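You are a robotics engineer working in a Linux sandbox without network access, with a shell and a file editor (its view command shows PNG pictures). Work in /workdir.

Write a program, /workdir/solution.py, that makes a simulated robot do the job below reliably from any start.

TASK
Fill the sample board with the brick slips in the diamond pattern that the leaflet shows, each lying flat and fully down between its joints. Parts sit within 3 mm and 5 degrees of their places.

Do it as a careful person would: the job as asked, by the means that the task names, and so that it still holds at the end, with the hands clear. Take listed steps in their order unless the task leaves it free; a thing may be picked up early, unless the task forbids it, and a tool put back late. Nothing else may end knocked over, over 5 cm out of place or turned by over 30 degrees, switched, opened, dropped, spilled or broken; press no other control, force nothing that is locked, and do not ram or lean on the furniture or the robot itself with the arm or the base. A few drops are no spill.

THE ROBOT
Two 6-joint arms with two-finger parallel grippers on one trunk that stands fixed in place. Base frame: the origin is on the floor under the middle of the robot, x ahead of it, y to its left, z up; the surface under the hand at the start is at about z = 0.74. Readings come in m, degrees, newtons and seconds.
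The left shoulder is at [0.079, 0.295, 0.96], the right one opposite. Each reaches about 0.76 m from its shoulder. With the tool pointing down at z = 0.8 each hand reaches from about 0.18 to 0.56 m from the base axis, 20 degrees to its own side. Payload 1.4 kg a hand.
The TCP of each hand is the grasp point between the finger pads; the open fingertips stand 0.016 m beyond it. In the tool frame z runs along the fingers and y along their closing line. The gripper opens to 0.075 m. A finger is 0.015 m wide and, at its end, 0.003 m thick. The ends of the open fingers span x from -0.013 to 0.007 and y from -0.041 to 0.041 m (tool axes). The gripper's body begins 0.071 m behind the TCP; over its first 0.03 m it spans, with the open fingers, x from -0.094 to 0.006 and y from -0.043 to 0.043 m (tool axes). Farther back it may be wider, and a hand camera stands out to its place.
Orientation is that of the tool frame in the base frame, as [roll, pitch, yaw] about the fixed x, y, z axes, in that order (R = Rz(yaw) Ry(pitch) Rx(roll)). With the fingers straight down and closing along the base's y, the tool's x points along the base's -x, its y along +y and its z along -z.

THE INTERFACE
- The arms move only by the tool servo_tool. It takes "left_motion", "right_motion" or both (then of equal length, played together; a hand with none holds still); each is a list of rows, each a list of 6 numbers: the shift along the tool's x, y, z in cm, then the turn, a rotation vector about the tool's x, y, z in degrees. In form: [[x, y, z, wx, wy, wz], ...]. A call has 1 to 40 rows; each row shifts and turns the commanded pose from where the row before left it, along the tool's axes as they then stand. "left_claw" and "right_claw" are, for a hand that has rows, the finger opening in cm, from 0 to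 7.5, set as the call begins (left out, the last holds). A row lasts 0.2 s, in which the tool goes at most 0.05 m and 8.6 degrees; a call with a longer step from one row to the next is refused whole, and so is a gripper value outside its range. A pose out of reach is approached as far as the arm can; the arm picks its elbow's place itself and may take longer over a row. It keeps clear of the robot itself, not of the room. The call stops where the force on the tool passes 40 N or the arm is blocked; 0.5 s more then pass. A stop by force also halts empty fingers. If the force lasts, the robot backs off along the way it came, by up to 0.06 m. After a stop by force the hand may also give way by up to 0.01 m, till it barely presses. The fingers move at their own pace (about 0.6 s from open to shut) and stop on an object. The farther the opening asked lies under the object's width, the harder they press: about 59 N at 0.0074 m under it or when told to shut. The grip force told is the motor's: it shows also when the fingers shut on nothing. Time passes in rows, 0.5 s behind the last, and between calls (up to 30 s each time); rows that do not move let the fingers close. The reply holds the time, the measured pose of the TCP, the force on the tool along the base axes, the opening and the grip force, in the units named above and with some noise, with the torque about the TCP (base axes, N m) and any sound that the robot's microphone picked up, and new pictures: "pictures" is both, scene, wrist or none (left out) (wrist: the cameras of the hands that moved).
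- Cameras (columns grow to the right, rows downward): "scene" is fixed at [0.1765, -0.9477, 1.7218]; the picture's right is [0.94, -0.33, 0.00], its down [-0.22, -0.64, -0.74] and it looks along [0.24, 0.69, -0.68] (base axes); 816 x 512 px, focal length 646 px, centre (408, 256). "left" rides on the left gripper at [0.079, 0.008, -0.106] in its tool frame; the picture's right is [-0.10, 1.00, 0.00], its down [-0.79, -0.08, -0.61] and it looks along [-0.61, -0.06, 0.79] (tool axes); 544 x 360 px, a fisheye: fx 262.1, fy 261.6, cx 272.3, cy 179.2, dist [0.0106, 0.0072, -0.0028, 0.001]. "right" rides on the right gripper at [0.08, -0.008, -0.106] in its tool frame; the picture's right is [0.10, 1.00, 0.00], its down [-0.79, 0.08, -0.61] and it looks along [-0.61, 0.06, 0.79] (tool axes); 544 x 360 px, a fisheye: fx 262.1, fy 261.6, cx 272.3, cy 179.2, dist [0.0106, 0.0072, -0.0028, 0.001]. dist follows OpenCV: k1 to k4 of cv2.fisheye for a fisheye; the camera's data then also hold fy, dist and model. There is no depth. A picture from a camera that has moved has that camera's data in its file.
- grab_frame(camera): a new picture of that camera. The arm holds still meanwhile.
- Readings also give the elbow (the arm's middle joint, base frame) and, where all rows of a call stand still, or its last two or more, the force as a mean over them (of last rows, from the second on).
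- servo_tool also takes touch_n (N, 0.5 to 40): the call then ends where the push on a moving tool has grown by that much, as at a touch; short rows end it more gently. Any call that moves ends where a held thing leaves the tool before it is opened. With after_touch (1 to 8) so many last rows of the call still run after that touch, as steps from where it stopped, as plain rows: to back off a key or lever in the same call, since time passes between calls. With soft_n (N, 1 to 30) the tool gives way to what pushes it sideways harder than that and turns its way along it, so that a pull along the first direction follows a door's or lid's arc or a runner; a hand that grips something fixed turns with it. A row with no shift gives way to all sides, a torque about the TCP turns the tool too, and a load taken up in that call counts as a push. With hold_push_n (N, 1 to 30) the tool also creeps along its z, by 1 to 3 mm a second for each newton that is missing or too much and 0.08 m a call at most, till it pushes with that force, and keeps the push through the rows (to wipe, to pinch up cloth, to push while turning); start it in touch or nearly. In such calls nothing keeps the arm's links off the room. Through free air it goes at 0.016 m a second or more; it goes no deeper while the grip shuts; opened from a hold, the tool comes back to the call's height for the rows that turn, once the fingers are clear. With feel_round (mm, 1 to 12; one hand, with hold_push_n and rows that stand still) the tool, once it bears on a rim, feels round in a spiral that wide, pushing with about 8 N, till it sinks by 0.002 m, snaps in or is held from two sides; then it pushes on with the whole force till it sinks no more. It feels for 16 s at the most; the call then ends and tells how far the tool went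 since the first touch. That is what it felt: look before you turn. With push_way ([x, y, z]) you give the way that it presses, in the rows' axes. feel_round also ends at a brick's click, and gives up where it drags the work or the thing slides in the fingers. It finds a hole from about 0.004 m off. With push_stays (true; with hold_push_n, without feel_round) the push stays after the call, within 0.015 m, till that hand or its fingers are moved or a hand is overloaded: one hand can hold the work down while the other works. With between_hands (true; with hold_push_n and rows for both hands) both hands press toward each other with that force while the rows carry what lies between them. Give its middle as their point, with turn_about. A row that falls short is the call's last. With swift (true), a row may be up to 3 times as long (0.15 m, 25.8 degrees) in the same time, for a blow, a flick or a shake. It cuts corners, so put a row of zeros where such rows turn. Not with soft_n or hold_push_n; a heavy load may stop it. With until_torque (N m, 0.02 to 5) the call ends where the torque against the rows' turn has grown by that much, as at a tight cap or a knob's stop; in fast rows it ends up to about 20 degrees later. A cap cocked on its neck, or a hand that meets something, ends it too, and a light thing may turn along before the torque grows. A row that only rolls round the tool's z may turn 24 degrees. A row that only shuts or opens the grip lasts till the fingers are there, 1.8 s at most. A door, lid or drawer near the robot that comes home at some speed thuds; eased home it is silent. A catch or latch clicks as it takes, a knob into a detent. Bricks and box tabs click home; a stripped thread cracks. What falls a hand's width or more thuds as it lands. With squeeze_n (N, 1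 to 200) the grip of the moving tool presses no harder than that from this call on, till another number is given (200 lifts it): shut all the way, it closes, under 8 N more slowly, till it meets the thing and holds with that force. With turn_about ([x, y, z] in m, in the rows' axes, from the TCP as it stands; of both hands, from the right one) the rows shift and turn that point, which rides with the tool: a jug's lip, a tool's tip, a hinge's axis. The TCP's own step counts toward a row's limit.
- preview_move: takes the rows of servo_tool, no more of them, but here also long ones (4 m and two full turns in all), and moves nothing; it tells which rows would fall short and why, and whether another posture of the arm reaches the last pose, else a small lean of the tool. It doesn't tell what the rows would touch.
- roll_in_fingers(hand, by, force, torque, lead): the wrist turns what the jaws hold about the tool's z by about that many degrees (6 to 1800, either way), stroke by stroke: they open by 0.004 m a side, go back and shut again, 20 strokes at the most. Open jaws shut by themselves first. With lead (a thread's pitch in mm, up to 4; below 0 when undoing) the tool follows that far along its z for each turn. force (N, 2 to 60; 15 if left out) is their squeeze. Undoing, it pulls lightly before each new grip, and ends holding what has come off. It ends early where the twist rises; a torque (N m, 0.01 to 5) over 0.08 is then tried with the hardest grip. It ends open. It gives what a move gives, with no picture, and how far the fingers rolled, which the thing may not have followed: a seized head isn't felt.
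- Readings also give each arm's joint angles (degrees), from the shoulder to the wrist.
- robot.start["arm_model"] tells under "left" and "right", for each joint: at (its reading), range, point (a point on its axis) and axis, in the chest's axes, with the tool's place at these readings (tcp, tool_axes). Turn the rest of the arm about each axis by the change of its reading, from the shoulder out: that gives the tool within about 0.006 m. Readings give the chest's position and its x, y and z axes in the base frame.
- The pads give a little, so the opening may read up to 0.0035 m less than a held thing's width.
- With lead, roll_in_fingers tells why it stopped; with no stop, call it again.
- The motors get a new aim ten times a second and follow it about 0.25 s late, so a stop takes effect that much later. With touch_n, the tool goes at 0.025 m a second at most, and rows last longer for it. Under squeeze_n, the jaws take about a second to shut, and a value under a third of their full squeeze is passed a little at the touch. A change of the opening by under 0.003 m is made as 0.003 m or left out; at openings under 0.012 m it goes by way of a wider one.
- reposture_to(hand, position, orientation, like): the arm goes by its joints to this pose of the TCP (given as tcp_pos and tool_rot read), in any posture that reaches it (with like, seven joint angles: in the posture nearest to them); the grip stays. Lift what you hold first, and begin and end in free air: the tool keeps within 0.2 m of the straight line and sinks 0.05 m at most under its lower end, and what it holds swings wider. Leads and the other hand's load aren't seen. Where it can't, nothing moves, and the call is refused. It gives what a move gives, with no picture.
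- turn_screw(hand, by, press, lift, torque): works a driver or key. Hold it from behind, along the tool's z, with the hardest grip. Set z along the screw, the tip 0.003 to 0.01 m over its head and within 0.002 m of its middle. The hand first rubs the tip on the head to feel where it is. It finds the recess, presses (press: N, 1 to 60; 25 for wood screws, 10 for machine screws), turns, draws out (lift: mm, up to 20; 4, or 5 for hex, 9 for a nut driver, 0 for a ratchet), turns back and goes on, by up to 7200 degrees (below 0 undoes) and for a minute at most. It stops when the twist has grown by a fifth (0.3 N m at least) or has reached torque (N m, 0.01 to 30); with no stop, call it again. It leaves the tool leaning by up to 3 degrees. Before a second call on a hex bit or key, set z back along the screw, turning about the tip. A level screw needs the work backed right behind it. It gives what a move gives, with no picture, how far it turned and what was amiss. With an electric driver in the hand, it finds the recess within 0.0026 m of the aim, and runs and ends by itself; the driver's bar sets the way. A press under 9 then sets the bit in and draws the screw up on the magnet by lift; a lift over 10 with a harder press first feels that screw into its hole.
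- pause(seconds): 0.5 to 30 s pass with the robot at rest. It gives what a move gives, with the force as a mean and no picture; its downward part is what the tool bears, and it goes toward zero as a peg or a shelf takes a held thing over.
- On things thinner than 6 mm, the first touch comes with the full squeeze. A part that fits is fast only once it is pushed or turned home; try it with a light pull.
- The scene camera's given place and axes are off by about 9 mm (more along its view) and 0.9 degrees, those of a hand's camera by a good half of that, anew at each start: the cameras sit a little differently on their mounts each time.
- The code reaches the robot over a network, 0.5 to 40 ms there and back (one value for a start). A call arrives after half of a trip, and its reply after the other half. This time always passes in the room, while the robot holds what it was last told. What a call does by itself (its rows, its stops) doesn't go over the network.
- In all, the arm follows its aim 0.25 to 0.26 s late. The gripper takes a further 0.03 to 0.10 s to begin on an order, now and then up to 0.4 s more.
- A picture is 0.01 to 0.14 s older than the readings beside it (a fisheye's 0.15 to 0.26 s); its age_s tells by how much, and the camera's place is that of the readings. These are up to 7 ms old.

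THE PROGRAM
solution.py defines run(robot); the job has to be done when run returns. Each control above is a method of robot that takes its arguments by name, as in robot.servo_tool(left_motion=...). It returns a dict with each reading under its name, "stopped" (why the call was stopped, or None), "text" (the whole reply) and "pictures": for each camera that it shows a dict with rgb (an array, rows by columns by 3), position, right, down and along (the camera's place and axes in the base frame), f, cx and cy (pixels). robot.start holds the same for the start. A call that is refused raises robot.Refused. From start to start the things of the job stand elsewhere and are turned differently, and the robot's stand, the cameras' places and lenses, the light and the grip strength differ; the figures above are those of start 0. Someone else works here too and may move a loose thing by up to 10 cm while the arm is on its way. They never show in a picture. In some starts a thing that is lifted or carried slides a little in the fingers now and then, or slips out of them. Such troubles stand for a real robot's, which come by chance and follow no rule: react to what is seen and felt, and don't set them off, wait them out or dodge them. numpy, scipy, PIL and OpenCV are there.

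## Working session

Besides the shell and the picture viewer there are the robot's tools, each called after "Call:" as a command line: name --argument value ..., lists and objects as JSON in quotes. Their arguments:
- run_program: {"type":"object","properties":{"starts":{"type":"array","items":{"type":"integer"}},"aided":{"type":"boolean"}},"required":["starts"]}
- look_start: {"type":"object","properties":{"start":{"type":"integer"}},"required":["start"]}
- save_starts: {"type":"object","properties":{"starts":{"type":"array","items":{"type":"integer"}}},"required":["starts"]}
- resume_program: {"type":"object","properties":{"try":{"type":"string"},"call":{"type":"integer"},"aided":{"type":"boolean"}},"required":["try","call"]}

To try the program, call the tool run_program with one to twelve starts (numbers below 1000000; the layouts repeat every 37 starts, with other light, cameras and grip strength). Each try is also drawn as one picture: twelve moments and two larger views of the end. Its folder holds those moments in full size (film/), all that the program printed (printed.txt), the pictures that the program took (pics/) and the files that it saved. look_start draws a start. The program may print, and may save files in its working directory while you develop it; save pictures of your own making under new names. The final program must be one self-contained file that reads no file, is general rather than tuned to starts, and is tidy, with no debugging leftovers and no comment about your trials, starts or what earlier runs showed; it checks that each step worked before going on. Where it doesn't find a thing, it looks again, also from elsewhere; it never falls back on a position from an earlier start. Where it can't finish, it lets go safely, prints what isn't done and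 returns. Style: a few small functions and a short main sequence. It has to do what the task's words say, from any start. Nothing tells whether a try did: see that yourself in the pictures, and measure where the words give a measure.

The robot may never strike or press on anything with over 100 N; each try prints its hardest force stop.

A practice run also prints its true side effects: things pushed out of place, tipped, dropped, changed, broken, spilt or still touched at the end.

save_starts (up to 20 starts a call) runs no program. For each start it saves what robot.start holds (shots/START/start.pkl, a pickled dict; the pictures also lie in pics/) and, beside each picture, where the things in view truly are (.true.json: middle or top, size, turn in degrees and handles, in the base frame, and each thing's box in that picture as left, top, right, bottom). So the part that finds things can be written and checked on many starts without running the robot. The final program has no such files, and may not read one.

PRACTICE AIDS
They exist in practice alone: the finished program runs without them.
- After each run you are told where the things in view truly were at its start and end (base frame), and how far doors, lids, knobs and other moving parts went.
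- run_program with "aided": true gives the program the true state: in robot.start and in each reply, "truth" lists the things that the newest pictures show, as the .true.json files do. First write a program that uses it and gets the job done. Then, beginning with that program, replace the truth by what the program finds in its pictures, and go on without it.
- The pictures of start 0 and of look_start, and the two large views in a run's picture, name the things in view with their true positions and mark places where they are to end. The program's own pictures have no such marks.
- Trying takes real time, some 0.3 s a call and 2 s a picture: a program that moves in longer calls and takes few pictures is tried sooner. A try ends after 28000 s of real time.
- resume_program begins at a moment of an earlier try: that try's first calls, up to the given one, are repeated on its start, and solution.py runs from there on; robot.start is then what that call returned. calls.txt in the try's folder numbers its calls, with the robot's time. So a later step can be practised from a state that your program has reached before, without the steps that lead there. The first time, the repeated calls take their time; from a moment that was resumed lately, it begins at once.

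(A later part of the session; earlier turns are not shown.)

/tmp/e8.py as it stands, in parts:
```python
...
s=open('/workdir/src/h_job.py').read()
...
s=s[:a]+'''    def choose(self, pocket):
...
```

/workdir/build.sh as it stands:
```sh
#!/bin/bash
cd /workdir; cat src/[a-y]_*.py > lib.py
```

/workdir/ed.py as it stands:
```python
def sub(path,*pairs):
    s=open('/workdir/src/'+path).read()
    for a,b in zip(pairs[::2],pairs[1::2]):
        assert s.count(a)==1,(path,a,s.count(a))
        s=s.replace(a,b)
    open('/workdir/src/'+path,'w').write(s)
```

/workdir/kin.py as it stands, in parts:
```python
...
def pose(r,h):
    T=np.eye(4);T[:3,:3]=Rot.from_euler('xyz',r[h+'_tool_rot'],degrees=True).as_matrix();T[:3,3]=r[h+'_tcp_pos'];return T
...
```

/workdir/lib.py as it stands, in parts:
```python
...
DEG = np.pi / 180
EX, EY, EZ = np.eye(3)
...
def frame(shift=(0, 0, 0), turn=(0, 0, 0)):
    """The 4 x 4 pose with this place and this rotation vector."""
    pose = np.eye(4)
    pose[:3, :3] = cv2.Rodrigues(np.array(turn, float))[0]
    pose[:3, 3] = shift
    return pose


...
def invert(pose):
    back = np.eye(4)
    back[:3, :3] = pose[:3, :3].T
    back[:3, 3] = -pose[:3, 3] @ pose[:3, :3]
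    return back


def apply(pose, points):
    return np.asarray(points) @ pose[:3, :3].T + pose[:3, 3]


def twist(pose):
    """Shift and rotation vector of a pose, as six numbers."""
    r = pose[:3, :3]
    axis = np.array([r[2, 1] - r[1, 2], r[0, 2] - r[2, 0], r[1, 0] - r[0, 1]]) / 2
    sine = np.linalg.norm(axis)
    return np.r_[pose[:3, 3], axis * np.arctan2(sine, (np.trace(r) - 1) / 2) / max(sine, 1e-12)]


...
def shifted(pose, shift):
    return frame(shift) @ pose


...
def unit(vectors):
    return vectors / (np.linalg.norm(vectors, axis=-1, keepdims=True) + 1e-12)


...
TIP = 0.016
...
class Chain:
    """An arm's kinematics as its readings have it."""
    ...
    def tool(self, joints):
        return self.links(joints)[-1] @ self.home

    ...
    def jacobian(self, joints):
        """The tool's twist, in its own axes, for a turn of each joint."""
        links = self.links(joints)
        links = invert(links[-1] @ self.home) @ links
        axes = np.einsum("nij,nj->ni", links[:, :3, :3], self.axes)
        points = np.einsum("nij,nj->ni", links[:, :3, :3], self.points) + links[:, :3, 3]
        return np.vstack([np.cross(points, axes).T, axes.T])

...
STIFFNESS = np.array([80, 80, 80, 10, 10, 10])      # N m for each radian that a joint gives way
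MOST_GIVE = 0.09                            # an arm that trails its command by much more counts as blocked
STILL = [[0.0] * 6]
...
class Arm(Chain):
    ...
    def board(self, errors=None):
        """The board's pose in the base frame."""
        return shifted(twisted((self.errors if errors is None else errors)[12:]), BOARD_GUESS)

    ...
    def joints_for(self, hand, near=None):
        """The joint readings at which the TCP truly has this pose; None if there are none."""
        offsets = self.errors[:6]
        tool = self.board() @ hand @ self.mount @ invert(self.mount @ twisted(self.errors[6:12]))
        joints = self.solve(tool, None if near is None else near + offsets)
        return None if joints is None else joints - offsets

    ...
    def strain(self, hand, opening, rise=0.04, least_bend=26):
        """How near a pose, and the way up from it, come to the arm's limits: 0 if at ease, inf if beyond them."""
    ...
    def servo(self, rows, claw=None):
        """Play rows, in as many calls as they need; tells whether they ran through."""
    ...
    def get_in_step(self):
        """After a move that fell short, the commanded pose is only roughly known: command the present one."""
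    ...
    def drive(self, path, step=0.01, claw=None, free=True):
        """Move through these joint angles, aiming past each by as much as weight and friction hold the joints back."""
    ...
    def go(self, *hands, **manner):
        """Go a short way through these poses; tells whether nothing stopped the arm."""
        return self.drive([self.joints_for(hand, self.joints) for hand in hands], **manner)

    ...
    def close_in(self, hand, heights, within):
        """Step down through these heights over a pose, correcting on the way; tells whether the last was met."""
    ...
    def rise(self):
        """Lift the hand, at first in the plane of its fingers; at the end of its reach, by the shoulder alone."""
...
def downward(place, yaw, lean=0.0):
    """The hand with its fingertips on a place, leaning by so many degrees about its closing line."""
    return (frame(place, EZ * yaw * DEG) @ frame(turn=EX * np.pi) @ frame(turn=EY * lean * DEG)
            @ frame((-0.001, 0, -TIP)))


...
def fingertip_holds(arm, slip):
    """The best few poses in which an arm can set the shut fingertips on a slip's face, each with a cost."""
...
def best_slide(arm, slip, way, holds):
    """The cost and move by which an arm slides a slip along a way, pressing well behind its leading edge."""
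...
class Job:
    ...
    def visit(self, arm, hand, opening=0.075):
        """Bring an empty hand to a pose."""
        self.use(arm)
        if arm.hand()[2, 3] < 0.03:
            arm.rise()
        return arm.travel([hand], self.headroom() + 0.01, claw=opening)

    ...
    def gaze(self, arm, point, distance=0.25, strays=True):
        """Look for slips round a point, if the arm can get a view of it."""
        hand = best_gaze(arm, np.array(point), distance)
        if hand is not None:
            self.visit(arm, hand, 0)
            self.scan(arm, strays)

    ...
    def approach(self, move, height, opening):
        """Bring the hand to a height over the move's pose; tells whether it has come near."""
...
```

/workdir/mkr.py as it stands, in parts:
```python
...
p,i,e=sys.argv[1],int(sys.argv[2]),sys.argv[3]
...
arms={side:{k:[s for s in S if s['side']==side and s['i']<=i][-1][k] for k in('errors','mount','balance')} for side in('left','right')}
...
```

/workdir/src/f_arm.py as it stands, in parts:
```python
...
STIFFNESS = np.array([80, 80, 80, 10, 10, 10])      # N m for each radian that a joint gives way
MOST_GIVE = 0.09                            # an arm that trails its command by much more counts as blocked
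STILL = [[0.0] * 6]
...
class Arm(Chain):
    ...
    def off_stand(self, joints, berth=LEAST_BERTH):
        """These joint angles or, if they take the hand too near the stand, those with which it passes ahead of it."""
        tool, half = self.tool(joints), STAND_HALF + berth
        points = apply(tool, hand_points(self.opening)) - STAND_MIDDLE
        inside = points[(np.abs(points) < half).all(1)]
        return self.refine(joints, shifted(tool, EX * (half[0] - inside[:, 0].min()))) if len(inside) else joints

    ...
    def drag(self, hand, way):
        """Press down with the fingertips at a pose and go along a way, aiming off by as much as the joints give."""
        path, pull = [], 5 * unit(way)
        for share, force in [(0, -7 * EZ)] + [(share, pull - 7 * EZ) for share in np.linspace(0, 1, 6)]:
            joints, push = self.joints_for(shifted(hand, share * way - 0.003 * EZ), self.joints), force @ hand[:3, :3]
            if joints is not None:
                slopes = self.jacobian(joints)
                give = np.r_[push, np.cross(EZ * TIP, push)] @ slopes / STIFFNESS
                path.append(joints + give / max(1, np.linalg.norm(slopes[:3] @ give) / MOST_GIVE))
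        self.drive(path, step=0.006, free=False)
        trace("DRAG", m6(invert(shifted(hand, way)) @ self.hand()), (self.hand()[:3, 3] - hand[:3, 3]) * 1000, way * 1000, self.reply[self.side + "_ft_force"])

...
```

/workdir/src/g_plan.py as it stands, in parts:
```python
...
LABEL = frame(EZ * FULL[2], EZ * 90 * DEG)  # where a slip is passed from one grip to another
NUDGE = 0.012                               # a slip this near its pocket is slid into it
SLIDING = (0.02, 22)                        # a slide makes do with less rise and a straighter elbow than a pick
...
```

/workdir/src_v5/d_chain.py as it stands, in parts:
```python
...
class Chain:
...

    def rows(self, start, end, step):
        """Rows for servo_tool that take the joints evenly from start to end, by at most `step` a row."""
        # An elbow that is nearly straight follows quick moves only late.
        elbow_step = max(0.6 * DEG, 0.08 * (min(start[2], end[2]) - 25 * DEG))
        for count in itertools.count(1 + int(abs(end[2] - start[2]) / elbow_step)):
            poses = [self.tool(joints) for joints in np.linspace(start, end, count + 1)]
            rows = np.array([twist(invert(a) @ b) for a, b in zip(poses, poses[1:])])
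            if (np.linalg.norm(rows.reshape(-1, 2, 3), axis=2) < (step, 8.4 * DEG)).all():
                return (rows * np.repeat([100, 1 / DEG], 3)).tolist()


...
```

```bash
cd /workdir && sed -n '1,4p;274,284p' runs/039_start97/calls.txt | cut -c1-150; awk '$1>=270 && $1<=284' runs/039_start97/trace.txt | cut -c1-170; grep -h "grip_force\|width" runs/039_start*/trace.txt | awk '{print $4}' | sort | uniq -c | sort -k2 -n | awk '{printf "%s:%s ",$2,$1}'; for r in runs/039_*; do echo $r $(grep width $r/trace.txt | head -1); done
```

```text
1 1.5 s reposture_to
2 3.2 s reposture_to
3 9.0 s servo_tool
4 9.0 s grab_frame
274 528.9 s servo_tool
275 535.3 s servo_tool
276 537.4 s servo_tool
277 542.0 s servo_tool
278 542.0 s grab_frame
279 554.1 s servo_tool
280 554.1 s grab_frame
281 557.3 s servo_tool
282 558.5 s servo_tool
283 559.6 s servo_tool
284 560.9 s servo_tool
270 board 0.801 311 [ 2.  -0.8  0.2  0.2 -0.2 -0.2]
270 CHECK grey 2 0.110 4 0.924 False 0.398 -0.026
270 CHOSE grey 3 3.863 ('Slide', False, 'right', array([-139.7, -280.7,  -12.8,   -0.4,    0. ,   93.7]))
270 ASIDE
272 board 0.000 0 [-0. -0.  0.  0.  0.  0.]
272 scan 6 [('half', 26, -383, -14, 0, 0, 109), ('grey', -146, -277, -12, 0, 0, 95)]
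272 CHOSE grey 3 3.837 ('Slide', False, 'right', array([-146. , -277.3,  -12. ,   -0. ,    0.2,   94.8]))
274   go [-0.2 -0.  -0.1 -0.   0.3 -0. ] [0.0, -0.4, 0.3]
275   go [-1.2 -0.   0.5 -0.2  0.  -0.2] [0.3, -0.6, 0.4]
276 DRAG [-44.9  23.9   4.2  -4.8 -10.    0.7] [112.4   9.1 -16.7] [ 65.   0.   0.] [-1.3, -0.2, 0.1]
279 board 0.890 109 [-5.8 -0.6 -3.7 -0.3  0.6  0.2]
279 scan 6 [('red', 248, -206, -12, 0, 0, 69), ('grey', -102, -273, -13, 0, 0, 93)]
279 CHOSE grey 3 1.087 ('Carry', False, 'right', array([-101.8, -273.3,  -13.2,   -0.2,   -0.4,   93. ]))
281 board 0.923 26 [-3.4 -2.3 -2.5 -0.4  0.5 -0.3]
281 scan 6 [('grey', -105, -275, -12, 0, 0, 93)]
281 CHOSE grey 3 1.016 ('Carry', False, 'right', array([-105.4, -274.8,  -11.8,   -0.1,    0.2,   92.9]))
282   go [ 0.4  0.6  1.3  0.3 -0.1 -0.4] [0.5, 0.3, 1.4]
283   go [-0.1 -0.  -1.2  0.1 -0.2  0.1] [0.2, 1.2, 1.5]
284   go [-0.4 -0.1  0.3  0.1  0.   0.1] [0.1, 0.7, 0.8]
28.900:1 51.200:1 51.500:2 51.600:1 51.700:1 51.800:1 51.900:2 52.000:2 52.100:2 52.200:1 52.400:1 52.500:1 52.600:1 53.200:1 53.400:1 53.500:1 53.600:1 53.800:2 53.900:1 54.000:4 54.100:1 54.200:3 54.400:1 56.500:1 56.600:1 56.700:4 56.800:2 57.000:1 57.100:2 57.200:1 57.300:1 57.400:1 57.500:1 57.700:2 59.200:3 59.400:1 59.500:1 59.600:5 59.700:6 59.800:5 59.900:7 60.000:5 60.100:6 60.200:5 60.300:2 60.400:1 60.500:2 60.600:2 runs/039_start134 37 width 0.050 60.100
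runs/039_start58 38 width 0.049 54.400
runs/039_start60 37 width 0.050 60.300
runs/039_start81 37 width 0.050 51.200
runs/039_start93 37 width 0.050 56.800
runs/039_start97 37 width 0.050 60.300
```

```bash
cd /workdir && cat > exp/drag3.py <<'EOF'

def true_slip(robot,arm,near):
    T=[t for t in robot.grab_frame(camera=arm.side)['truth']]
    t=min(T,key=lambda t:np.linalg.norm(np.array(t['centre'])-near));return np.array(t['centre']),t['yaw'],t['tilt']
def exp(job,robot):
    arm=job.arms[1];c=np.array([.222,-.226,.75]);arm.get_in_step()
    for lean,roll,N,pull,step,op in CASES:
        job.loose=[];job.gaze(arm,apply(invert(arm.board()),c),.22,False);slip=min(job.loose,key=lambda s:np.linalg.norm(apply(arm.board(),s.pose[:3,3])-c))
        c,y0,tilt=true_slip(robot,arm,c);c0=c;way=EX*(1 if c[0]<.30 else -1)
        hand=downward(apply(slip.pose,(0,0,.01))-way*.008,180,lean)@frame(EX*.005*np.sign(lean)*(roll==0),EZ*roll*DEG)
        print('TRY',lean,roll,N,pull,step,op,'way',way[0],c*1e3,end=' ')
        if arm.strain(hand,0)==np.inf:print();continue
        job.visit(arm,shifted(hand,EZ*.05),op);arm.go(shifted(hand,EZ*.02));arm.close_in(hand,[.012],.002);path=[]
        for d,f in((0,0),(0,1),(.01,1),(.02,1),(.03,1),(.04,1)):
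            h=shifted(hand,way*d-.003*EZ);F=way*pull*f-N*EZ;j=arm.joints_for(h,arm.joints);p=F@h[:3,:3]
            path.append(j+np.r_[p,np.cross(EZ*TIP,p)]@arm.jacobian(j)/STIFFNESS)
        arm.drive(path[:1],step=.006,free=False);t0=(apply(arm.hand(),EZ*TIP)-apply(hand,EZ*TIP))*1e3;F0=arm.reply['right_ft_force']
        arm.drive(path[1:],step=step,free=False);tip=(apply(arm.hand(),EZ*TIP)-apply(hand,EZ*TIP))*1e3;F=arm.reply['right_ft_force'];st=(arm.reply['stopped'] or '')[:60]
        c1=true_slip(robot,arm,c)[0]
        arm.rise();job.loose=[];job.gaze(arm,apply(invert(arm.board()),c+way*.03),.22,False);c,y,tilt=true_slip(robot,arm,c)
        print('  pressed',t0,F0,'tip',tip,'slip',(c1-c0)*1e3,(c-c0)*1e3,round(y-y0),tilt,F,st)
CASES=[(15,0,7,5,.006,0),(15,0,7,5,.02,0),(15,0,7,5,.04,0),(15,0,7,5,.002,0),(15,0,11,7,.006,0),(15,0,11,7,.02,0),(15,0,4,3,.006,0),(0,0,7,5,.006,0),(0,0,7,5,.02,0),(15,90,7,5,.006,0),(15,90,7,5,.02,0),(15,0,7,5,.006,.02),(-15,0,7,5,.006,0),(30,0,7,5,.006,0),(30,0,7,5,.02,0),(15,0,7,5,.006,0),(15,0,7,5,.02,0),(15,0,7,5,.04,0)]
EOF
python mkr.py 039_start97 281 exp/drag3.py
```

```text
(no output)
```

Call:
resume_program --try "039_start97" --call 280 --aided true

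```text
start 97: the program ran to its end; ended at 965 s after 227 calls; force stops 0; side effects: none; picture: runs/040_start97/film.png
truly, at the start (base frame, m): red brick slip middle [0.571, -0.157, 0.75], turned -111.0 degrees; yellow brick slip middle [0.284, 0.448, 0.75], turned -93.0 degrees; red brick slip middle [0.204, -0.372, 0.75], turned -69.0 degrees; red half slip middle [0.514, -0.308, 0.75], turned -94.0 degrees; grey brick slip middle [0.281, 0.307, 0.75], turned -103.0 degrees; grey brick slip middle [0.276, -0.227, 0.75], turned -96.0 degrees; red half slip middle [0.388, 0.49, 0.75], turned -83.0 degrees; grey brick slip middle [0.287, -0.355, 0.75], turned -88.0 degrees; grey brick slip middle [0.42, -0.233, 0.75], turned -94.0 degrees; red half slip middle [0.36, -0.333, 0.75], turned -73.0 degrees; grey brick slip middle [0.557, 0.185, 0.75], turned -93.0 degrees; grey brick slip middle [0.187, -0.226, 0.75], turned -86.0 degrees; red half slip middle [0.48, 0.37, 0.75], turned -109.0 degrees; red brick slip middle [0.395, 0.332, 0.75], turned -81.0 degrees; yellow brick slip middle [0.178, 0.316, 0.75], turned -92.0 degrees; red brick slip middle [0.166, 0.483, 0.75], turned -105.0 degrees
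truly, at the end (base frame, m): red brick slip middle [0.571, -0.157, 0.75], turned -111.0 degrees; yellow brick slip middle [0.445, 0.05, 0.762], turned 90.0 degrees; red brick slip middle [0.204, -0.372, 0.75], turned -69.0 degrees; red half slip middle [0.385, -0.087, 0.762], turned 89.0 degrees; grey brick slip middle [0.385, 0.105, 0.762], turned -90.0 degrees; grey brick slip middle [0.325, 0.16, 0.762], turned -90.0 degrees; red half slip middle [0.388, 0.49, 0.75], turned -83.0 degrees; grey brick slip middle [0.324, -0.06, 0.762], turned 90.0 degrees; grey brick slip middle [0.385, -0.005, 0.762], turned 90.0 degrees; red half slip middle [0.36, -0.333, 0.75], turned -73.0 degrees; grey brick slip middle [0.557, 0.185, 0.75], turned -93.0 degrees; grey brick slip middle [0.258, -0.21, 0.75], turned -87.0 degrees; red half slip middle [0.386, 0.188, 0.762], turned 90.0 degrees; red brick slip middle [0.445, -0.06, 0.762], turned -90.0 degrees; yellow brick slip middle [0.178, 0.316, 0.75], turned -92.0 degrees; red brick slip middle [0.446, 0.16, 0.762], turned 90.0 degrees
pressed [ 6.4  1.8  0.1] [-0.8, 0.0, 11.4] tip [-64.6  -4.7   0. ] slip [-21.  -2.   0.] [-21.  -2.   0.] 0 0 [0.0, -0.9, 1.6] 
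TRY 15 0 11 7 0.006 0 way 1.0 [ 284. -218.  750.]   pressed [ 7.7  1.4 -0.7] [0.3, -0.8, 15.7] tip [40.6  3.9 -1.1] slip [ 25.   3.   0.] [ 30.   3.   0.] 0 0 [-7.4, -0.8, 12.8] 
TRY 15 0 11 7 0.02 0 way -1.0 [ 314. -215.  750.]   pressed [ 8.5  1.5  0.2] [0.8, 0.9, 14.2] tip [-67.2  -4.8   2.3] slip [-70.  -7.   0.] [-70.  -7.   0.] 1 0 [4.9, 1.1, 7.5] 
TRY 15 0 4 3 0.006 0 way 1.0 [ 244. -222.  750.]   pressed [ 6.2  1.3  0.2] [0.0, -0.7, 9.6] tip [39.3  1.9 -0.1] slip [ 18.   2.   0.] [ 19.   2.   0.] -1 0 [-3.1, 0.5, 5.7] 
TRY 0 0 7 5 0.006 0 way 1.0 [ 263. -220.  750.]   pressed [ 2.4 -1.2 -0.9] [-1.6, -0.3, 10.9] tip [49.7  3.8 -1. ] slip [ 39.   4.   0.] [ 39.   5.   0.] 0 0 [-4.6, -0.7, 8.7] 
TRY 0 0 7 5 0.02 0 way -1.0 [ 302. -215.  750.]   pressed [-0.6 -1.  -0.7] [-0.7, -0.5, 10.7] tip [-44.6  -1.7  -0.1] slip [-33.  -1.   0.] [-33.  -1.   0.] 0 0 [4.7, -0.4, 8.5] 
TRY 15 90 7 5 0.006 0 way 1.0 [ 269. -216.  750.]   pressed [ 3.6 -2.2 -0.2] [-0.2, -1.0, 10.3] tip [46.6  1.7 -0.4] slip [ 35.   4.   0.] [ 35.   4.   0.] 0 0 [-4.6, -0.1, 9.1] 
TRY 15 90 7 5 0.02 0 way -1.0 [ 304. -212.  750.]   pressed [ 3.3 -1.3  0.3] [-0.2, -0.6, 11.2] tip [-53.   -0.6   1. ] slip [-47.   2.   0.] [-47.   2.   0.] -1 0 [5.2, -0.1, 8.5] 
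TRY 15 0 7 5 0.006 0.02 way 1.0 [ 257. -210.  750.]   pressed [ 6.7  1.3  0.1] [2.7, 0.2, 13.0] tip [37.7  1.2 -0.1] slip [ 18.   0.   0.] [ 18.   0.   0.] 2 0 [-6.5, -0.3, 8.9] 
TRY -15 0 7 5 0.006 0 way 1.0 [ 275. -210.  750.] 
TRY 30 0 7 5 0.006 0 way 1.0 [ 275. -210.  750.]   pressed [ 6.6  1.3  1.3] [-0.3, 1.0, 10.2] tip [ 39.7   1.8   0.9] slip [ 21.   1.   0.] [ 21.   1.   0.] 0 0 [-6.2, 0.1, 10.1] 
TRY 30 0 7 5 0.02 0 way 1.0 [ 296. -209.  750.]   pressed [ 4.9  1.8  1.7] [2.8, -0.6, 11.8] tip [ 38.5   3.4   1.2] slip [ 28.   2.   0.] [ 28.   2.   0.] 0 0 [-8.1, -0.7, 11.9] 
TRY 15 0 7 5 0.006 0 way -1.0 [ 324. -207.  750.]   pressed [ 3.9  0.1  0.6] [1.4, 0.4, 10.2] tip [-52.4  -2.2   2.1] slip [-43.  -2.   0.] [-43.  -2.   0.] 0 0 [4.7, 0.3, 7.6] 
TRY 15 0 7 5 0.02 0 way 1.0 [ 281. -209.  750.]   pressed [ 3.8  1.6  0.3] [-0.5, 0.3, 12.4] tip [42.7  2.9 -0.3] slip [ 33.   3.   0.] [ 33.   3.   0.] 0 0 [-5.5, -0.8, 9.2] 
TRY 15 0 7 5 0.04 0 way -1.0 [ 314. -206.  750.]   pressed [ 3.4  0.4  0.3] [-1.1, 0.2, 11.2] tip [-58.2  -2.8   1.9] slip [-56.  -4.   0.] [-56.  -4.   0.] 0 0 [4.3, 0.8, 5.9]
```

```bash
cd /workdir && cut -c1-200 runs/040_start97/printed.txt
```

```text
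TRY 15 0 7 5 0.006 0 way 1.0 [ 223. -222.  750.]   pressed [ 7.5  1.2 -1.4] [1.4, 0.2, 12.4] tip [36.3  2.  -1.5] slip [ 17.   1.   0.] [ 17.   1.   0.] 0 0 [-5.9, -1.1, 9.3] 
TRY 15 0 7 5 0.02 0 way 1.0 [ 240. -221.  750.]   pressed [ 8.1  2.1 -0.8] [0.6, 0.7, 12.3] tip [44.5  2.8 -1.1] slip [ 30.   2.   0.] [ 30.   2.   0.] -1 0 [-4.6, -0.2, 9.7] 
TRY 15 0 7 5 0.04 0 way 1.0 [ 270. -219.  750.]   pressed [ 6.2  0.5 -0.4] [-0.5, -0.8, 12.1] tip [43.8  2.1 -0.7] slip [ 35.   3.   0.] [ 35.   3.   0.] 0 0 [-6.0, 0.5, 11.0] 
TRY 15 0 7 5 0.002 0 way -1.0 [ 305. -216.  750.]   pressed [ 6.4  1.8  0.1] [-0.8, 0.0, 11.4] tip [-64.6  -4.7   0. ] slip [-21.  -2.   0.] [-21.  -2.   0.] 0 0 [0.0, -0.9, 1.6] 
TRY 15 0 11 7 0.006 0 way 1.0 [ 284. -218.  750.]   pressed [ 7.7  1.4 -0.7] [0.3, -0.8, 15.7] tip [40.6  3.9 -1.1] slip [ 25.   3.   0.] [ 30.   3.   0.] 0 0 [-7.4, -0.8, 12.8] 
TRY 15 0 11 7 0.02 0 way -1.0 [ 314. -215.  750.]   pressed [ 8.5  1.5  0.2] [0.8, 0.9, 14.2] tip [-67.2  -4.8   2.3] slip [-70.  -7.   0.] [-70.  -7.   0.] 1 0 [4.9, 1.1, 7.5] 
TRY 15 0 4 3 0.006 0 way 1.0 [ 244. -222.  750.]   pressed [ 6.2  1.3  0.2] [0.0, -0.7, 9.6] tip [39.3  1.9 -0.1] slip [ 18.   2.   0.] [ 19.   2.   0.] -1 0 [-3.1, 0.5, 5.7] 
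TRY 0 0 7 5 0.006 0 way 1.0 [ 263. -220.  750.]   pressed [ 2.4 -1.2 -0.9] [-1.6, -0.3, 10.9] tip [49.7  3.8 -1. ] slip [ 39.   4.   0.] [ 39.   5.   0.] 0 0 [-4.6, -0.7, 8.7] 
TRY 0 0 7 5 0.02 0 way -1.0 [ 302. -215.  750.]   pressed [-0.6 -1.  -0.7] [-0.7, -0.5, 10.7] tip [-44.6  -1.7  -0.1] slip [-33.  -1.   0.] [-33.  -1.   0.] 0 0 [4.7, -0.4, 8.5] 
TRY 15 90 7 5 0.006 0 way 1.0 [ 269. -216.  750.]   pressed [ 3.6 -2.2 -0.2] [-0.2, -1.0, 10.3] tip [46.6  1.7 -0.4] slip [ 35.   4.   0.] [ 35.   4.   0.] 0 0 [-4.6, -0.1, 9.1] 
TRY 15 90 7 5 0.02 0 way -1.0 [ 304. -212.  750.]   pressed [ 3.3 -1.3  0.3] [-0.2, -0.6, 11.2] tip [-53.   -0.6   1. ] slip [-47.   2.   0.] [-47.   2.   0.] -1 0 [5.2, -0.1, 8.5] 
TRY 15 0 7 5 0.006 0.02 way 1.0 [ 257. -210.  750.]   pressed [ 6.7  1.3  0.1] [2.7, 0.2, 13.0] tip [37.7  1.2 -0.1] slip [ 18.   0.   0.] [ 18.   0.   0.] 2 0 [-6.5, -0.3, 8.9] 
TRY -15 0 7 5 0.006 0 way 1.0 [ 275. -210.  750.] 
TRY 30 0 7 5 0.006 0 way 1.0 [ 275. -210.  750.]   pressed [ 6.6  1.3  1.3] [-0.3, 1.0, 10.2] tip [ 39.7   1.8   0.9] slip [ 21.   1.   0.] [ 21.   1.   0.] 0 0 [-6.2, 0.1, 10.1] 
TRY 30 0 7 5 0.02 0 way 1.0 [ 296. -209.  750.]   pressed [ 4.9  1.8  1.7] [2.8, -0.6, 11.8] tip [ 38.5   3.4   1.2] slip [ 28.   2.   0.] [ 28.   2.   0.] 0 0 [-8.1, -0.7, 11.9] 
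TRY 15 0 7 5 0.006 0 way -1.0 [ 324. -207.  750.]   pressed [ 3.9  0.1  0.6] [1.4, 0.4, 10.2] tip [-52.4  -2.2   2.1] slip [-43.  -2.   0.] [-43.  -2.   0.] 0 0 [4.7, 0.3, 7.6] 
TRY 15 0 7 5 0.02 0 way 1.0 [ 281. -209.  750.]   pressed [ 3.8  1.6  0.3] [-0.5, 0.3, 12.4] tip [42.7  2.9 -0.3] slip [ 33.   3.   0.] [ 33.   3.   0.] 0 0 [-5.5, -0.8, 9.2] 
TRY 15 0 7 5 0.04 0 way -1.0 [ 314. -206.  750.]   pressed [ 3.4  0.4  0.3] [-1.1, 0.2, 11.2] tip [-58.2  -2.8   1.9] slip [-56.  -4.   0.] [-56.  -4.   0.] 0 0 [4.3, 0.8, 5.9] 
```

```bash
cd /workdir && cat > exp/drag4.py <<'EOF'

def true_slip(robot,arm,near):
    T=[t for t in robot.grab_frame(camera=arm.side)['truth']]
    t=min(T,key=lambda t:np.linalg.norm(np.array(t['centre'])-near));return np.array(t['centre']),t['yaw'],t['tilt']
def rows2(self,start,end,step):
    for count in itertools.count(1+int(abs(end[2]-start[2])/ELB[0])):
        poses=[self.tool(j) for j in np.linspace(start,end,count+1)]
        rows=np.array([twist(invert(a)@b) for a,b in zip(poses,poses[1:])])
        if (np.linalg.norm(rows.reshape(-1,2,3),axis=2)<(step,8.4*DEG)).all():return (rows*np.repeat([100,1/DEG],3)).tolist()
ELB=[1]
def drag(arm,hand,way,step,elb):
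    path,pull=[],5*unit(way)
    for share,force in [(0,-7*EZ)]+[(share,pull-7*EZ) for share in np.linspace(0,1,3)]:
        joints,push=arm.joints_for(shifted(hand,share*way-0.003*EZ),arm.joints),force@hand[:3,:3]
        slopes=arm.jacobian(joints);give=np.r_[push,np.cross(EZ*TIP,push)]@slopes/STIFFNESS
        path.append(joints+give/max(1,np.linalg.norm(slopes[:3]@give)/MOST_GIVE))
    arm.drive(path[:1],step=.006,free=False);t0=arm.reply['t'];p0=(apply(arm.hand(),EZ*TIP)-apply(hand,EZ*TIP))*1e3;F0=arm.reply[arm.side+'_ft_force']
    old=Chain.rows;Chain.rows=rows2;ELB[0]=elb*DEG
    rows=sum((arm.rows(a+arm.aim-path[0],b+arm.aim-path[0],step) for a,b in zip(path,path[1:])),[]);arm.aim=arm.aim+path[-1]-path[0]
    arm.servo(rows+STILL)
    Chain.rows=old
    print('elbow',np.degrees([p[2] for p in path]).round(),'rows',len(rows),'t %.1f'%(arm.reply['t']-t0),'pressed',p0,F0,'tip',(apply(arm.hand(),EZ*TIP)-apply(hand,EZ*TIP))*1e3,arm.reply[arm.side+'_ft_force'],(arm.reply['stopped'] or '')[:60],end=' ')
def exp(job,robot):
    arm=job.arms[1];c=c00=np.array([.571,-.157,.75]);arm.get_in_step()
    for step,elb in CASES:
        job.loose=[];job.gaze(arm,apply(invert(arm.board()),c),.22,False);slip=min(job.loose,key=lambda s:np.linalg.norm(apply(arm.board(),s.pose[:3,3])-c))
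        c,y0,tilt=true_slip(robot,arm,c);c0=c;way=unit(np.array([-1,-1,0]))*.05
        _,m=best_slide(arm,slip,way,fingertip_holds(arm,slip))
        print('TRY',step,elb,c*1e3,'lean %.0f'%np.degrees(np.arccos(-m.hand[2,2])),end=' ')
        job.approach(m,.02,0);arm.close_in(m.hand,[.012],.002);drag(arm,m.hand,way,step,elb)
        arm.rise();job.loose=[];job.gaze(arm,apply(invert(arm.board()),c+way),.22,False);c,y,tilt=true_slip(robot,arm,c)
        print('slip',(c-c0)*1e3,round(y-y0),tilt)
        back=c00-c;slip=min(job.loose,key=lambda s:np.linalg.norm(apply(arm.board(),s.pose[:3,3])-c))
        _,m=best_slide(arm,slip,back,fingertip_holds(arm,slip))
        if m:
            print('   back',back*1e3,end=' ');job.approach(m,.02,0);arm.close_in(m.hand,[.012],.002);drag(arm,m.hand,back,step,elb);arm.rise();c0=c
            job.gaze(arm,apply(invert(arm.board()),c+back),.22,False);c,y,tilt=true_slip(robot,arm,c);print('slip',(c-c0)*1e3,tilt)
CASES=[(.02,8),(.04,20),(.02,3),(.03,8),(.006,1),(.03,8)]
EOF
python mkr.py 039_start97 281 exp/drag4.py
```

```text
(no output)
```

Call:
resume_program --try "039_start97" --call 280 --aided true

```text
start 97: the program ran to its end; ended at 825 s after 129 calls; force stops 0; side effects: none; picture: runs/041_start97/film.png
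truly, at the start (base frame, m): red brick slip middle [0.571, -0.157, 0.75], turned -111.0 degrees; yellow brick slip middle [0.284, 0.448, 0.75], turned -93.0 degrees; red brick slip middle [0.204, -0.372, 0.75], turned -69.0 degrees; red half slip middle [0.514, -0.308, 0.75], turned -94.0 degrees; grey brick slip middle [0.281, 0.307, 0.75], turned -103.0 degrees; grey brick slip middle [0.276, -0.227, 0.75], turned -96.0 degrees; red half slip middle [0.388, 0.49, 0.75], turned -83.0 degrees; grey brick slip middle [0.287, -0.355, 0.75], turned -88.0 degrees; grey brick slip middle [0.42, -0.233, 0.75], turned -94.0 degrees; red half slip middle [0.36, -0.333, 0.75], turned -73.0 degrees; grey brick slip middle [0.557, 0.185, 0.75], turned -93.0 degrees; grey brick slip middle [0.187, -0.226, 0.75], turned -86.0 degrees; red half slip middle [0.48, 0.37, 0.75], turned -109.0 degrees; red brick slip middle [0.395, 0.332, 0.75], turned -81.0 degrees; yellow brick slip middle [0.178, 0.316, 0.75], turned -92.0 degrees; red brick slip middle [0.166, 0.483, 0.75], turned -105.0 degrees
truly, at the end (base frame, m): red brick slip middle [0.581, -0.153, 0.75], turned -112.0 degrees; yellow brick slip middle [0.445, 0.05, 0.762], turned 90.0 degrees; red brick slip middle [0.204, -0.372, 0.75], turned -69.0 degrees; red half slip middle [0.385, -0.087, 0.762], turned 89.0 degrees; grey brick slip middle [0.385, 0.105, 0.762], turned -90.0 degrees; grey brick slip middle [0.325, 0.16, 0.762], turned -90.0 degrees; red half slip middle [0.388, 0.49, 0.75], turned -83.0 degrees; grey brick slip middle [0.324, -0.06, 0.762], turned 90.0 degrees; grey brick slip middle [0.385, -0.005, 0.762], turned 90.0 degrees; red half slip middle [0.36, -0.333, 0.75], turned -73.0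 degrees; grey brick slip middle [0.557, 0.185, 0.75], turned -93.0 degrees; grey brick slip middle [0.223, -0.222, 0.75], turned -87.0 degrees; red half slip middle [0.386, 0.188, 0.762], turned 90.0 degrees; red brick slip middle [0.445, -0.06, 0.762], turned -90.0 degrees; yellow brick slip middle [0.178, 0.316, 0.75], turned -92.0 degrees; sample board middle [0.325, 0.05, 0.753], turned -90.0 degrees
TRY 0.02 8 [ 571. -157.  750.] lean 25 elbow [  83.   84.   93.  101.] rows 6 t 1.9 pressed [-7.5 -2.1 -2.6] [-2.8, -0.1, 12.1] tip [-32.1 -37.9  -3.6] [2.7, 3.7, 8.9]  slip [-20. -32.   0.] -1 0
   back [ 20.  32.   0.] elbow [ 100.   99.   94.   89.] rows 4 t 1.5 pressed [-12.2  -2.8  -3.7] [-3.8, -1.3, 11.0] tip [23.2 43.9 -2.8] [-2.8, -2.3, 5.0]  slip [ 32.  39.   0.] 0
TRY 0.04 20 [ 583. -150.  750.] lean 25 elbow [ 78.  79.  88.  96.] rows 3 t 1.3 pressed [-9.7 -3.  -2.5] [-4.7, 0.4, 11.6] tip [-34.6 -40.8  -3.1] [2.8, 4.3, 8.2]  slip [-21. -34.   0.] 0 0
   back [  9.  27.   0.] elbow [ 94.  93.  90.  87.] rows 3 t 1.4 pressed [-9.8 -1.8 -2.2] [-3.2, 0.8, 11.5] tip [11.6 35.6 -1.7] [-5.4, -5.6, 9.1]  slip [ 21.  32.   0.] 0
TRY 0.02 3 [ 583. -152.  750.] lean 25 elbow [ 79.  80.  89.  97.] rows 9 t 2.6 pressed [-8.7 -2.3 -2.7] [-3.4, 0.5, 12.6] tip [-33.1 -39.5  -3.5] [3.9, 3.4, 9.3]  slip [-21. -32.   0.] 0 0
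   back [  9.  27.   0.] elbow [ 94.  93.  90.  87.] rows 6 t 1.9 pressed [-8.9 -1.9 -2.6] [-3.7, -1.0, 11.6] tip [10.5 36.5 -2. ] [-3.0, -4.2, 7.2]  slip [ 17.  27.   0.] 0
TRY 0.03 8 [ 579. -157.  750.] lean 25 elbow [ 81.  82.  91.  99.] rows 6 t 2.4 pressed [-9.4 -2.5 -2.6] [-4.9, -0.5, 12.4] tip [-22.9 -32.2   1.7] [0.7, 0.8, -1.0] stopped in row 7 (right hand): the arm was blocked (hand on  slip [-17. -28.   0.] -1 0
   back [  9.  28.   0.] elbow [ 94.  93.  90.  87.] rows 4 t 1.6 pressed [-9.1 -2.8 -1.9] [-6.2, -0.5, 13.0] tip [13.1 36.1 -1.3] [-2.4, -3.2, 7.2]  slip [ 21.  32.   0.] 0
TRY 0.006 1 [ 583. -153.  750.] lean 25 elbow [ 79.  80.  89.  97.] rows 26 t 6.5 pressed [-10.5  -2.3  -3.2] [-5.1, -0.3, 10.5] tip [-27.1 -32.2  -0.1] [-0.4, -0.5, 0.5] stopped in row 27 (right hand): the arm was blocked (hand on slip [-5. -8.  0.] 0 0
   back [-7.  4.  0.] elbow [ 82.  83.  84.  85.] rows 11 t 2.9 pressed [-9.9 -1.5 -2. ] [-2.8, 0.2, 11.9] tip [-13.5   1.7  -3.1] [1.8, -3.2, 13.0]  slip [ 0.  0.  0.] 0
TRY 0.03 8 [ 578. -161.  750.] lean 25 elbow [ 82.  83.  92.  99.] rows 5 t 1.7 pressed [-8.6 -1.5 -2.8] [-4.3, -0.5, 12.7] tip [-32.3 -37.9  -3.6] [3.2, 3.7, 9.0]  slip [-19. -30.   0.] 0 0
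   back [ 12.  34.   0.] elbow [ 96.  95.  91.  87.] rows 4 t 1.5 pressed [-8.9 -1.7 -2.5] [-4.5, 0.1, 12.3] tip [14.8 44.2 -1.8] [-1.6, -4.0, 6.2]  slip [ 22.  38.   0.] 0
```

```bash
cd /workdir && python - <<'EOF'
s=open('exp/drag4.py').read()
s=s.replace("c=c00=np.array([.571,-.157,.75])","c=c00=np.array([.726,-.406,.75])").replace("way=unit(np.array([-1,-1,0]))*.05","way=unit(np.array([-1,0,0]))*.05")
s=s.replace("back=c00-c;","back=(c00-c)-EX*.008;").replace("MOST_GIVE","0.08")
s=s.replace("CASES=[(.02,8),(.04,20),(.02,3),(.03,8),(.006,1),(.03,8)]","CASES=[(.025,8),(.025,3),(.025,20),(.025,1.5),(.025,8),(.025,3)]")
s=s.replace("        print('TRY'","        if not m:print('none');continue\n        print('TRY'")
open('exp/drag5.py','w').write(s)
EOF
python mkr.py 039_start58 173 exp/drag5.py
```

```text
(no output)
```

Call:
resume_program --try "039_start58" --call 172 --aided true

```text
start 58: the program ran to its end; ended at 817 s after 147 calls; force stops 0; side effects: none; picture: runs/042_start58/film.png
truly, at the start (base frame, m): red brick slip middle [0.592, -0.297, 0.75], turned -90.0 degrees; yellow brick slip middle [0.448, 0.365, 0.75], turned -83.0 degrees; red brick slip middle [0.328, -0.44, 0.75], turned -91.0 degrees; red half slip middle [0.726, -0.406, 0.75], turned -58.0 degrees; grey brick slip middle [0.435, 0.205, 0.75], turned -94.0 degrees; grey brick slip middle [0.434, -0.331, 0.75], turned -86.0 degrees; red half slip middle [0.524, 0.393, 0.75], turned -78.0 degrees; grey brick slip middle [0.397, -0.452, 0.75], turned 94.0 degrees; grey brick slip middle [0.518, -0.317, 0.75], turned -87.0 degrees; red half slip middle [0.631, -0.447, 0.75], turned -71.0 degrees; grey brick slip middle [0.697, 0.204, 0.75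], turned -88.0 degrees; grey brick slip middle [0.321, -0.314, 0.75], turned -81.0 degrees; red half slip middle [0.521, 0.32, 0.75], turned -92.0 degrees; red brick slip middle [0.551, 0.225, 0.75], turned -71.0 degrees; yellow brick slip middle [0.343, 0.216, 0.75], turned -88.0 degrees; red brick slip middle [0.36, 0.342, 0.75], turned -84.0 degrees
truly, at the end (base frame, m): red brick slip middle [0.592, -0.297, 0.75], turned -90.0 degrees; yellow brick slip middle [0.448, 0.365, 0.75], turned -83.0 degrees; red brick slip middle [0.595, -0.16, 0.762], turned -90.0 degrees; red half slip middle [0.728, -0.407, 0.75], turned -60.0 degrees; grey brick slip middle [0.435, 0.205, 0.75], turned -94.0 degrees; grey brick slip middle [0.535, 0.005, 0.762], turned -89.0 degrees; red half slip middle [0.524, 0.393, 0.75], turned -78.0 degrees; grey brick slip middle [0.397, -0.452, 0.75], turned 94.0 degrees; grey brick slip middle [0.534, -0.105, 0.762], turned -90.0 degrees; red half slip middle [0.535, -0.187, 0.762], turned -90.0 degrees; grey brick slip middle [0.321, -0.314, 0.75], turned -81.0 degrees; red half slip middle [0.521, 0.32, 0.75], turned -92.0 degrees; red brick slip middle [0.596, 0.06, 0.762], turned -90.0 degrees; yellow brick slip middle [0.596, -0.05, 0.762], turned -90.0 degrees; red brick slip middle [0.36, 0.342, 0.75], turned -84.0 degrees; leaflet middle [0.798, -0.1, 0.873], turned -83.0 degrees
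TRY 0.025 8 [ 726. -406.  750.] lean 35 elbow [ 37.  37.  57.  70.] rows 6 t 1.9 pressed [-6.   0.1 -5.6] [-0.2, 0.6, 10.0] tip [-46.1  -1.7  -5.1] [5.9, -0.8, 6.9]  slip [-31.   0.   0.] -1 0
   back [ 23.   0.   0.] elbow [ 69.  68.  62.  55.] rows 4 t 1.5 pressed [-8.9  0.7 -6.4] [-2.8, 0.8, 9.4] tip [28.5  2.3 -4.4] [-4.4, 0.8, 4.3]  slip [34. -2.  0.] 0
TRY 0.025 3 [ 729. -408.  750.] lean 35 elbow [ 33.  33.  55.  69.] rows 14 t 4.0 pressed [-6.6  0.1 -5.4] [1.1, 0.0, 9.7] tip [-45.    1.    2.1] [-1.1, -0.6, 0.4] stopped in row 15 (right hand): the arm was blocked (hand on slip [-30.  -1.   0.] -1 0
   back [ 19.   3.   0.] elbow [ 66.  65.  60.  55.] rows 6 t 1.9 pressed [-8.1  0.8 -6.9] [-2.6, 1.6, 11.1] tip [25.6  7.4 -5.2] [-7.2, -0.4, 6.4]  slip [ 31.   2.   0.] 0
TRY 0.025 20 [ 730. -407.  750.] lean 35 elbow [ 32.  33.  55.  69.] rows 5 t 1.8 pressed [-6.7  0.  -5.5] [-1.8, 0.5, 10.2] tip [-59.1   0.3 -19.3] [5.2, 0.1, 5.3]  slip [-33.  -1.   0.] -1 0
   back [ 21.   2.   0.] elbow [ 67.  66.  61.  55.] rows 4 t 1.5 pressed [-6.9  0.3 -6.4] [-2.7, 0.9, 8.9] tip [28.7  6.6 -4.8] [-5.2, 0.1, 6.0]  slip [ 32.   1.   0.] 0
TRY 0.025 1.5 [ 729. -407.  750.] lean 35 elbow [ 33.  33.  55.  69.] rows 26 t 6.4 pressed [-4.4 -0.6 -5.4] [-0.5, 0.2, 8.9] tip [-38.   -0.1   2.6] [-1.6, 0.4, 0.4] stopped in row 27 (right hand): the arm was blocked (hand on slip [-12.  -1.   0.] 0 0
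   back [ 1.  2.  0.] elbow [ 53.  53.  53.  53.] rows 4 t 1.5 pressed [-6.2 -0.3 -5.7] [0.7, -0.9, 9.2] tip [-2.  15.3 -5.1] [-3.6, -2.4, 8.5]  slip [ 2.  6.  0.] 0
TRY 0.025 8 [ 719. -402.  750.] lean 35 elbow [ 45.  45.  62.  74.] rows 6 t 1.9 pressed [-5.7 -1.1 -4.8] [-3.1, 0.9, 7.7] tip [-45.7  -2.2  -4.5] [4.0, 0.0, 5.2]  slip [-34.   0.   0.] 0 0
   back [33. -4.  0.] elbow [ 74.  73.  65.  56.] rows 5 t 1.7 pressed [-8.2 -0.6 -6.6] [-3.2, 1.2, 9.6] tip [38.4 -2.3 -4.9] [-5.2, -0.3, 6.2]  slip [42. -2.  0.] 0
TRY 0.025 3 [ 727. -404.  750.] lean 35 elbow [ 36.  36.  57.  70.] rows 13 t 3.3 pressed [-9.1 -0.9 -4.9] [0.6, -0.5, 9.3] tip [-51.4  -1.7  -4.6] [3.8, 0.4, 5.8]  slip [-29.  -2.   0.] 0 0
   back [ 20.   0.   0.] elbow [ 67.  66.  61.  55.] rows 6 t 2.0 pressed [-7.3  0.3 -6.6] [-1.2, -0.1, 10.4] tip [26.2  3.2 -5. ] [-4.9, -0.1, 4.9]  slip [30. -1.  0.] 0
```

```bash
cd /workdir && python - <<'EOF'
from ed import sub
sub('d_chain.py',
'''    def rows(self, start, end, step):
''','''    def rows(self, start, end, step, least_elbow_step=0.6 * DEG):
''',
'''max(0.6 * DEG, 0.08 * (min''','''max(least_elbow_step, 0.08 * (min''')
sub('f_arm.py',
'MOST_GIVE = 0.09 ','MOST_GIVE = 0.08 ',
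'''        path, pull = [], 5 * unit(way)
        for share, force in [(0, -7 * EZ)] + [(share, pull - 7 * EZ) for share in np.linspace(0, 1, 6)]:
            joints, push = self.joints_for(shifted(hand, share * way - 0.003 * EZ), self.joints), force @ hand[:3, :3]
            if joints is not None:
                slopes = self.jacobian(joints)
                give = np.r_[push, np.cross(EZ * TIP, push)] @ slopes / STIFFNESS
                path.append(joints + give / max(1, np.linalg.norm(slopes[:3] @ give) / MOST_GIVE))
        self.drive(path, step=0.006, free=False)
''','''        path = []
        for share, pull in ((0, 0), (0, 5), (0.5, 5), (1, 5)):
            joints = self.joints_for(shifted(hand, share * way - 0.003 * EZ), self.joints)
            if joints is not None:
                slopes, push = self.jacobian(joints), (pull * unit(way) - 7 * EZ) @ hand[:3, :3]
                give = np.r_[push, np.cross(EZ * TIP, push)] @ slopes / STIFFNESS
                path.append(joints + give / max(1, np.linalg.norm(slopes[:3] @ give) / MOST_GIVE))
        if len(path) > 2 and self.drive(path[:1], step=0.006, free=False):
            # The fingertips creep on what they drag, so the stroke is brisk.
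            aims = [self.aim] + [self.off_stand(self.aim + joints - path[0]) for joints in path[1:]]
            self.aim = aims[-1]
            self.servo([row for a, b in zip(aims, aims[1:]) for row in self.rows(a, b, 0.025, 8 * DEG)] + STILL)
''')
sub('g_plan.py','NUDGE = 0.012 ','NUDGE = 0.018 ')
EOF
./final.sh; ./mk.sh
```

```text
1485 lines
```

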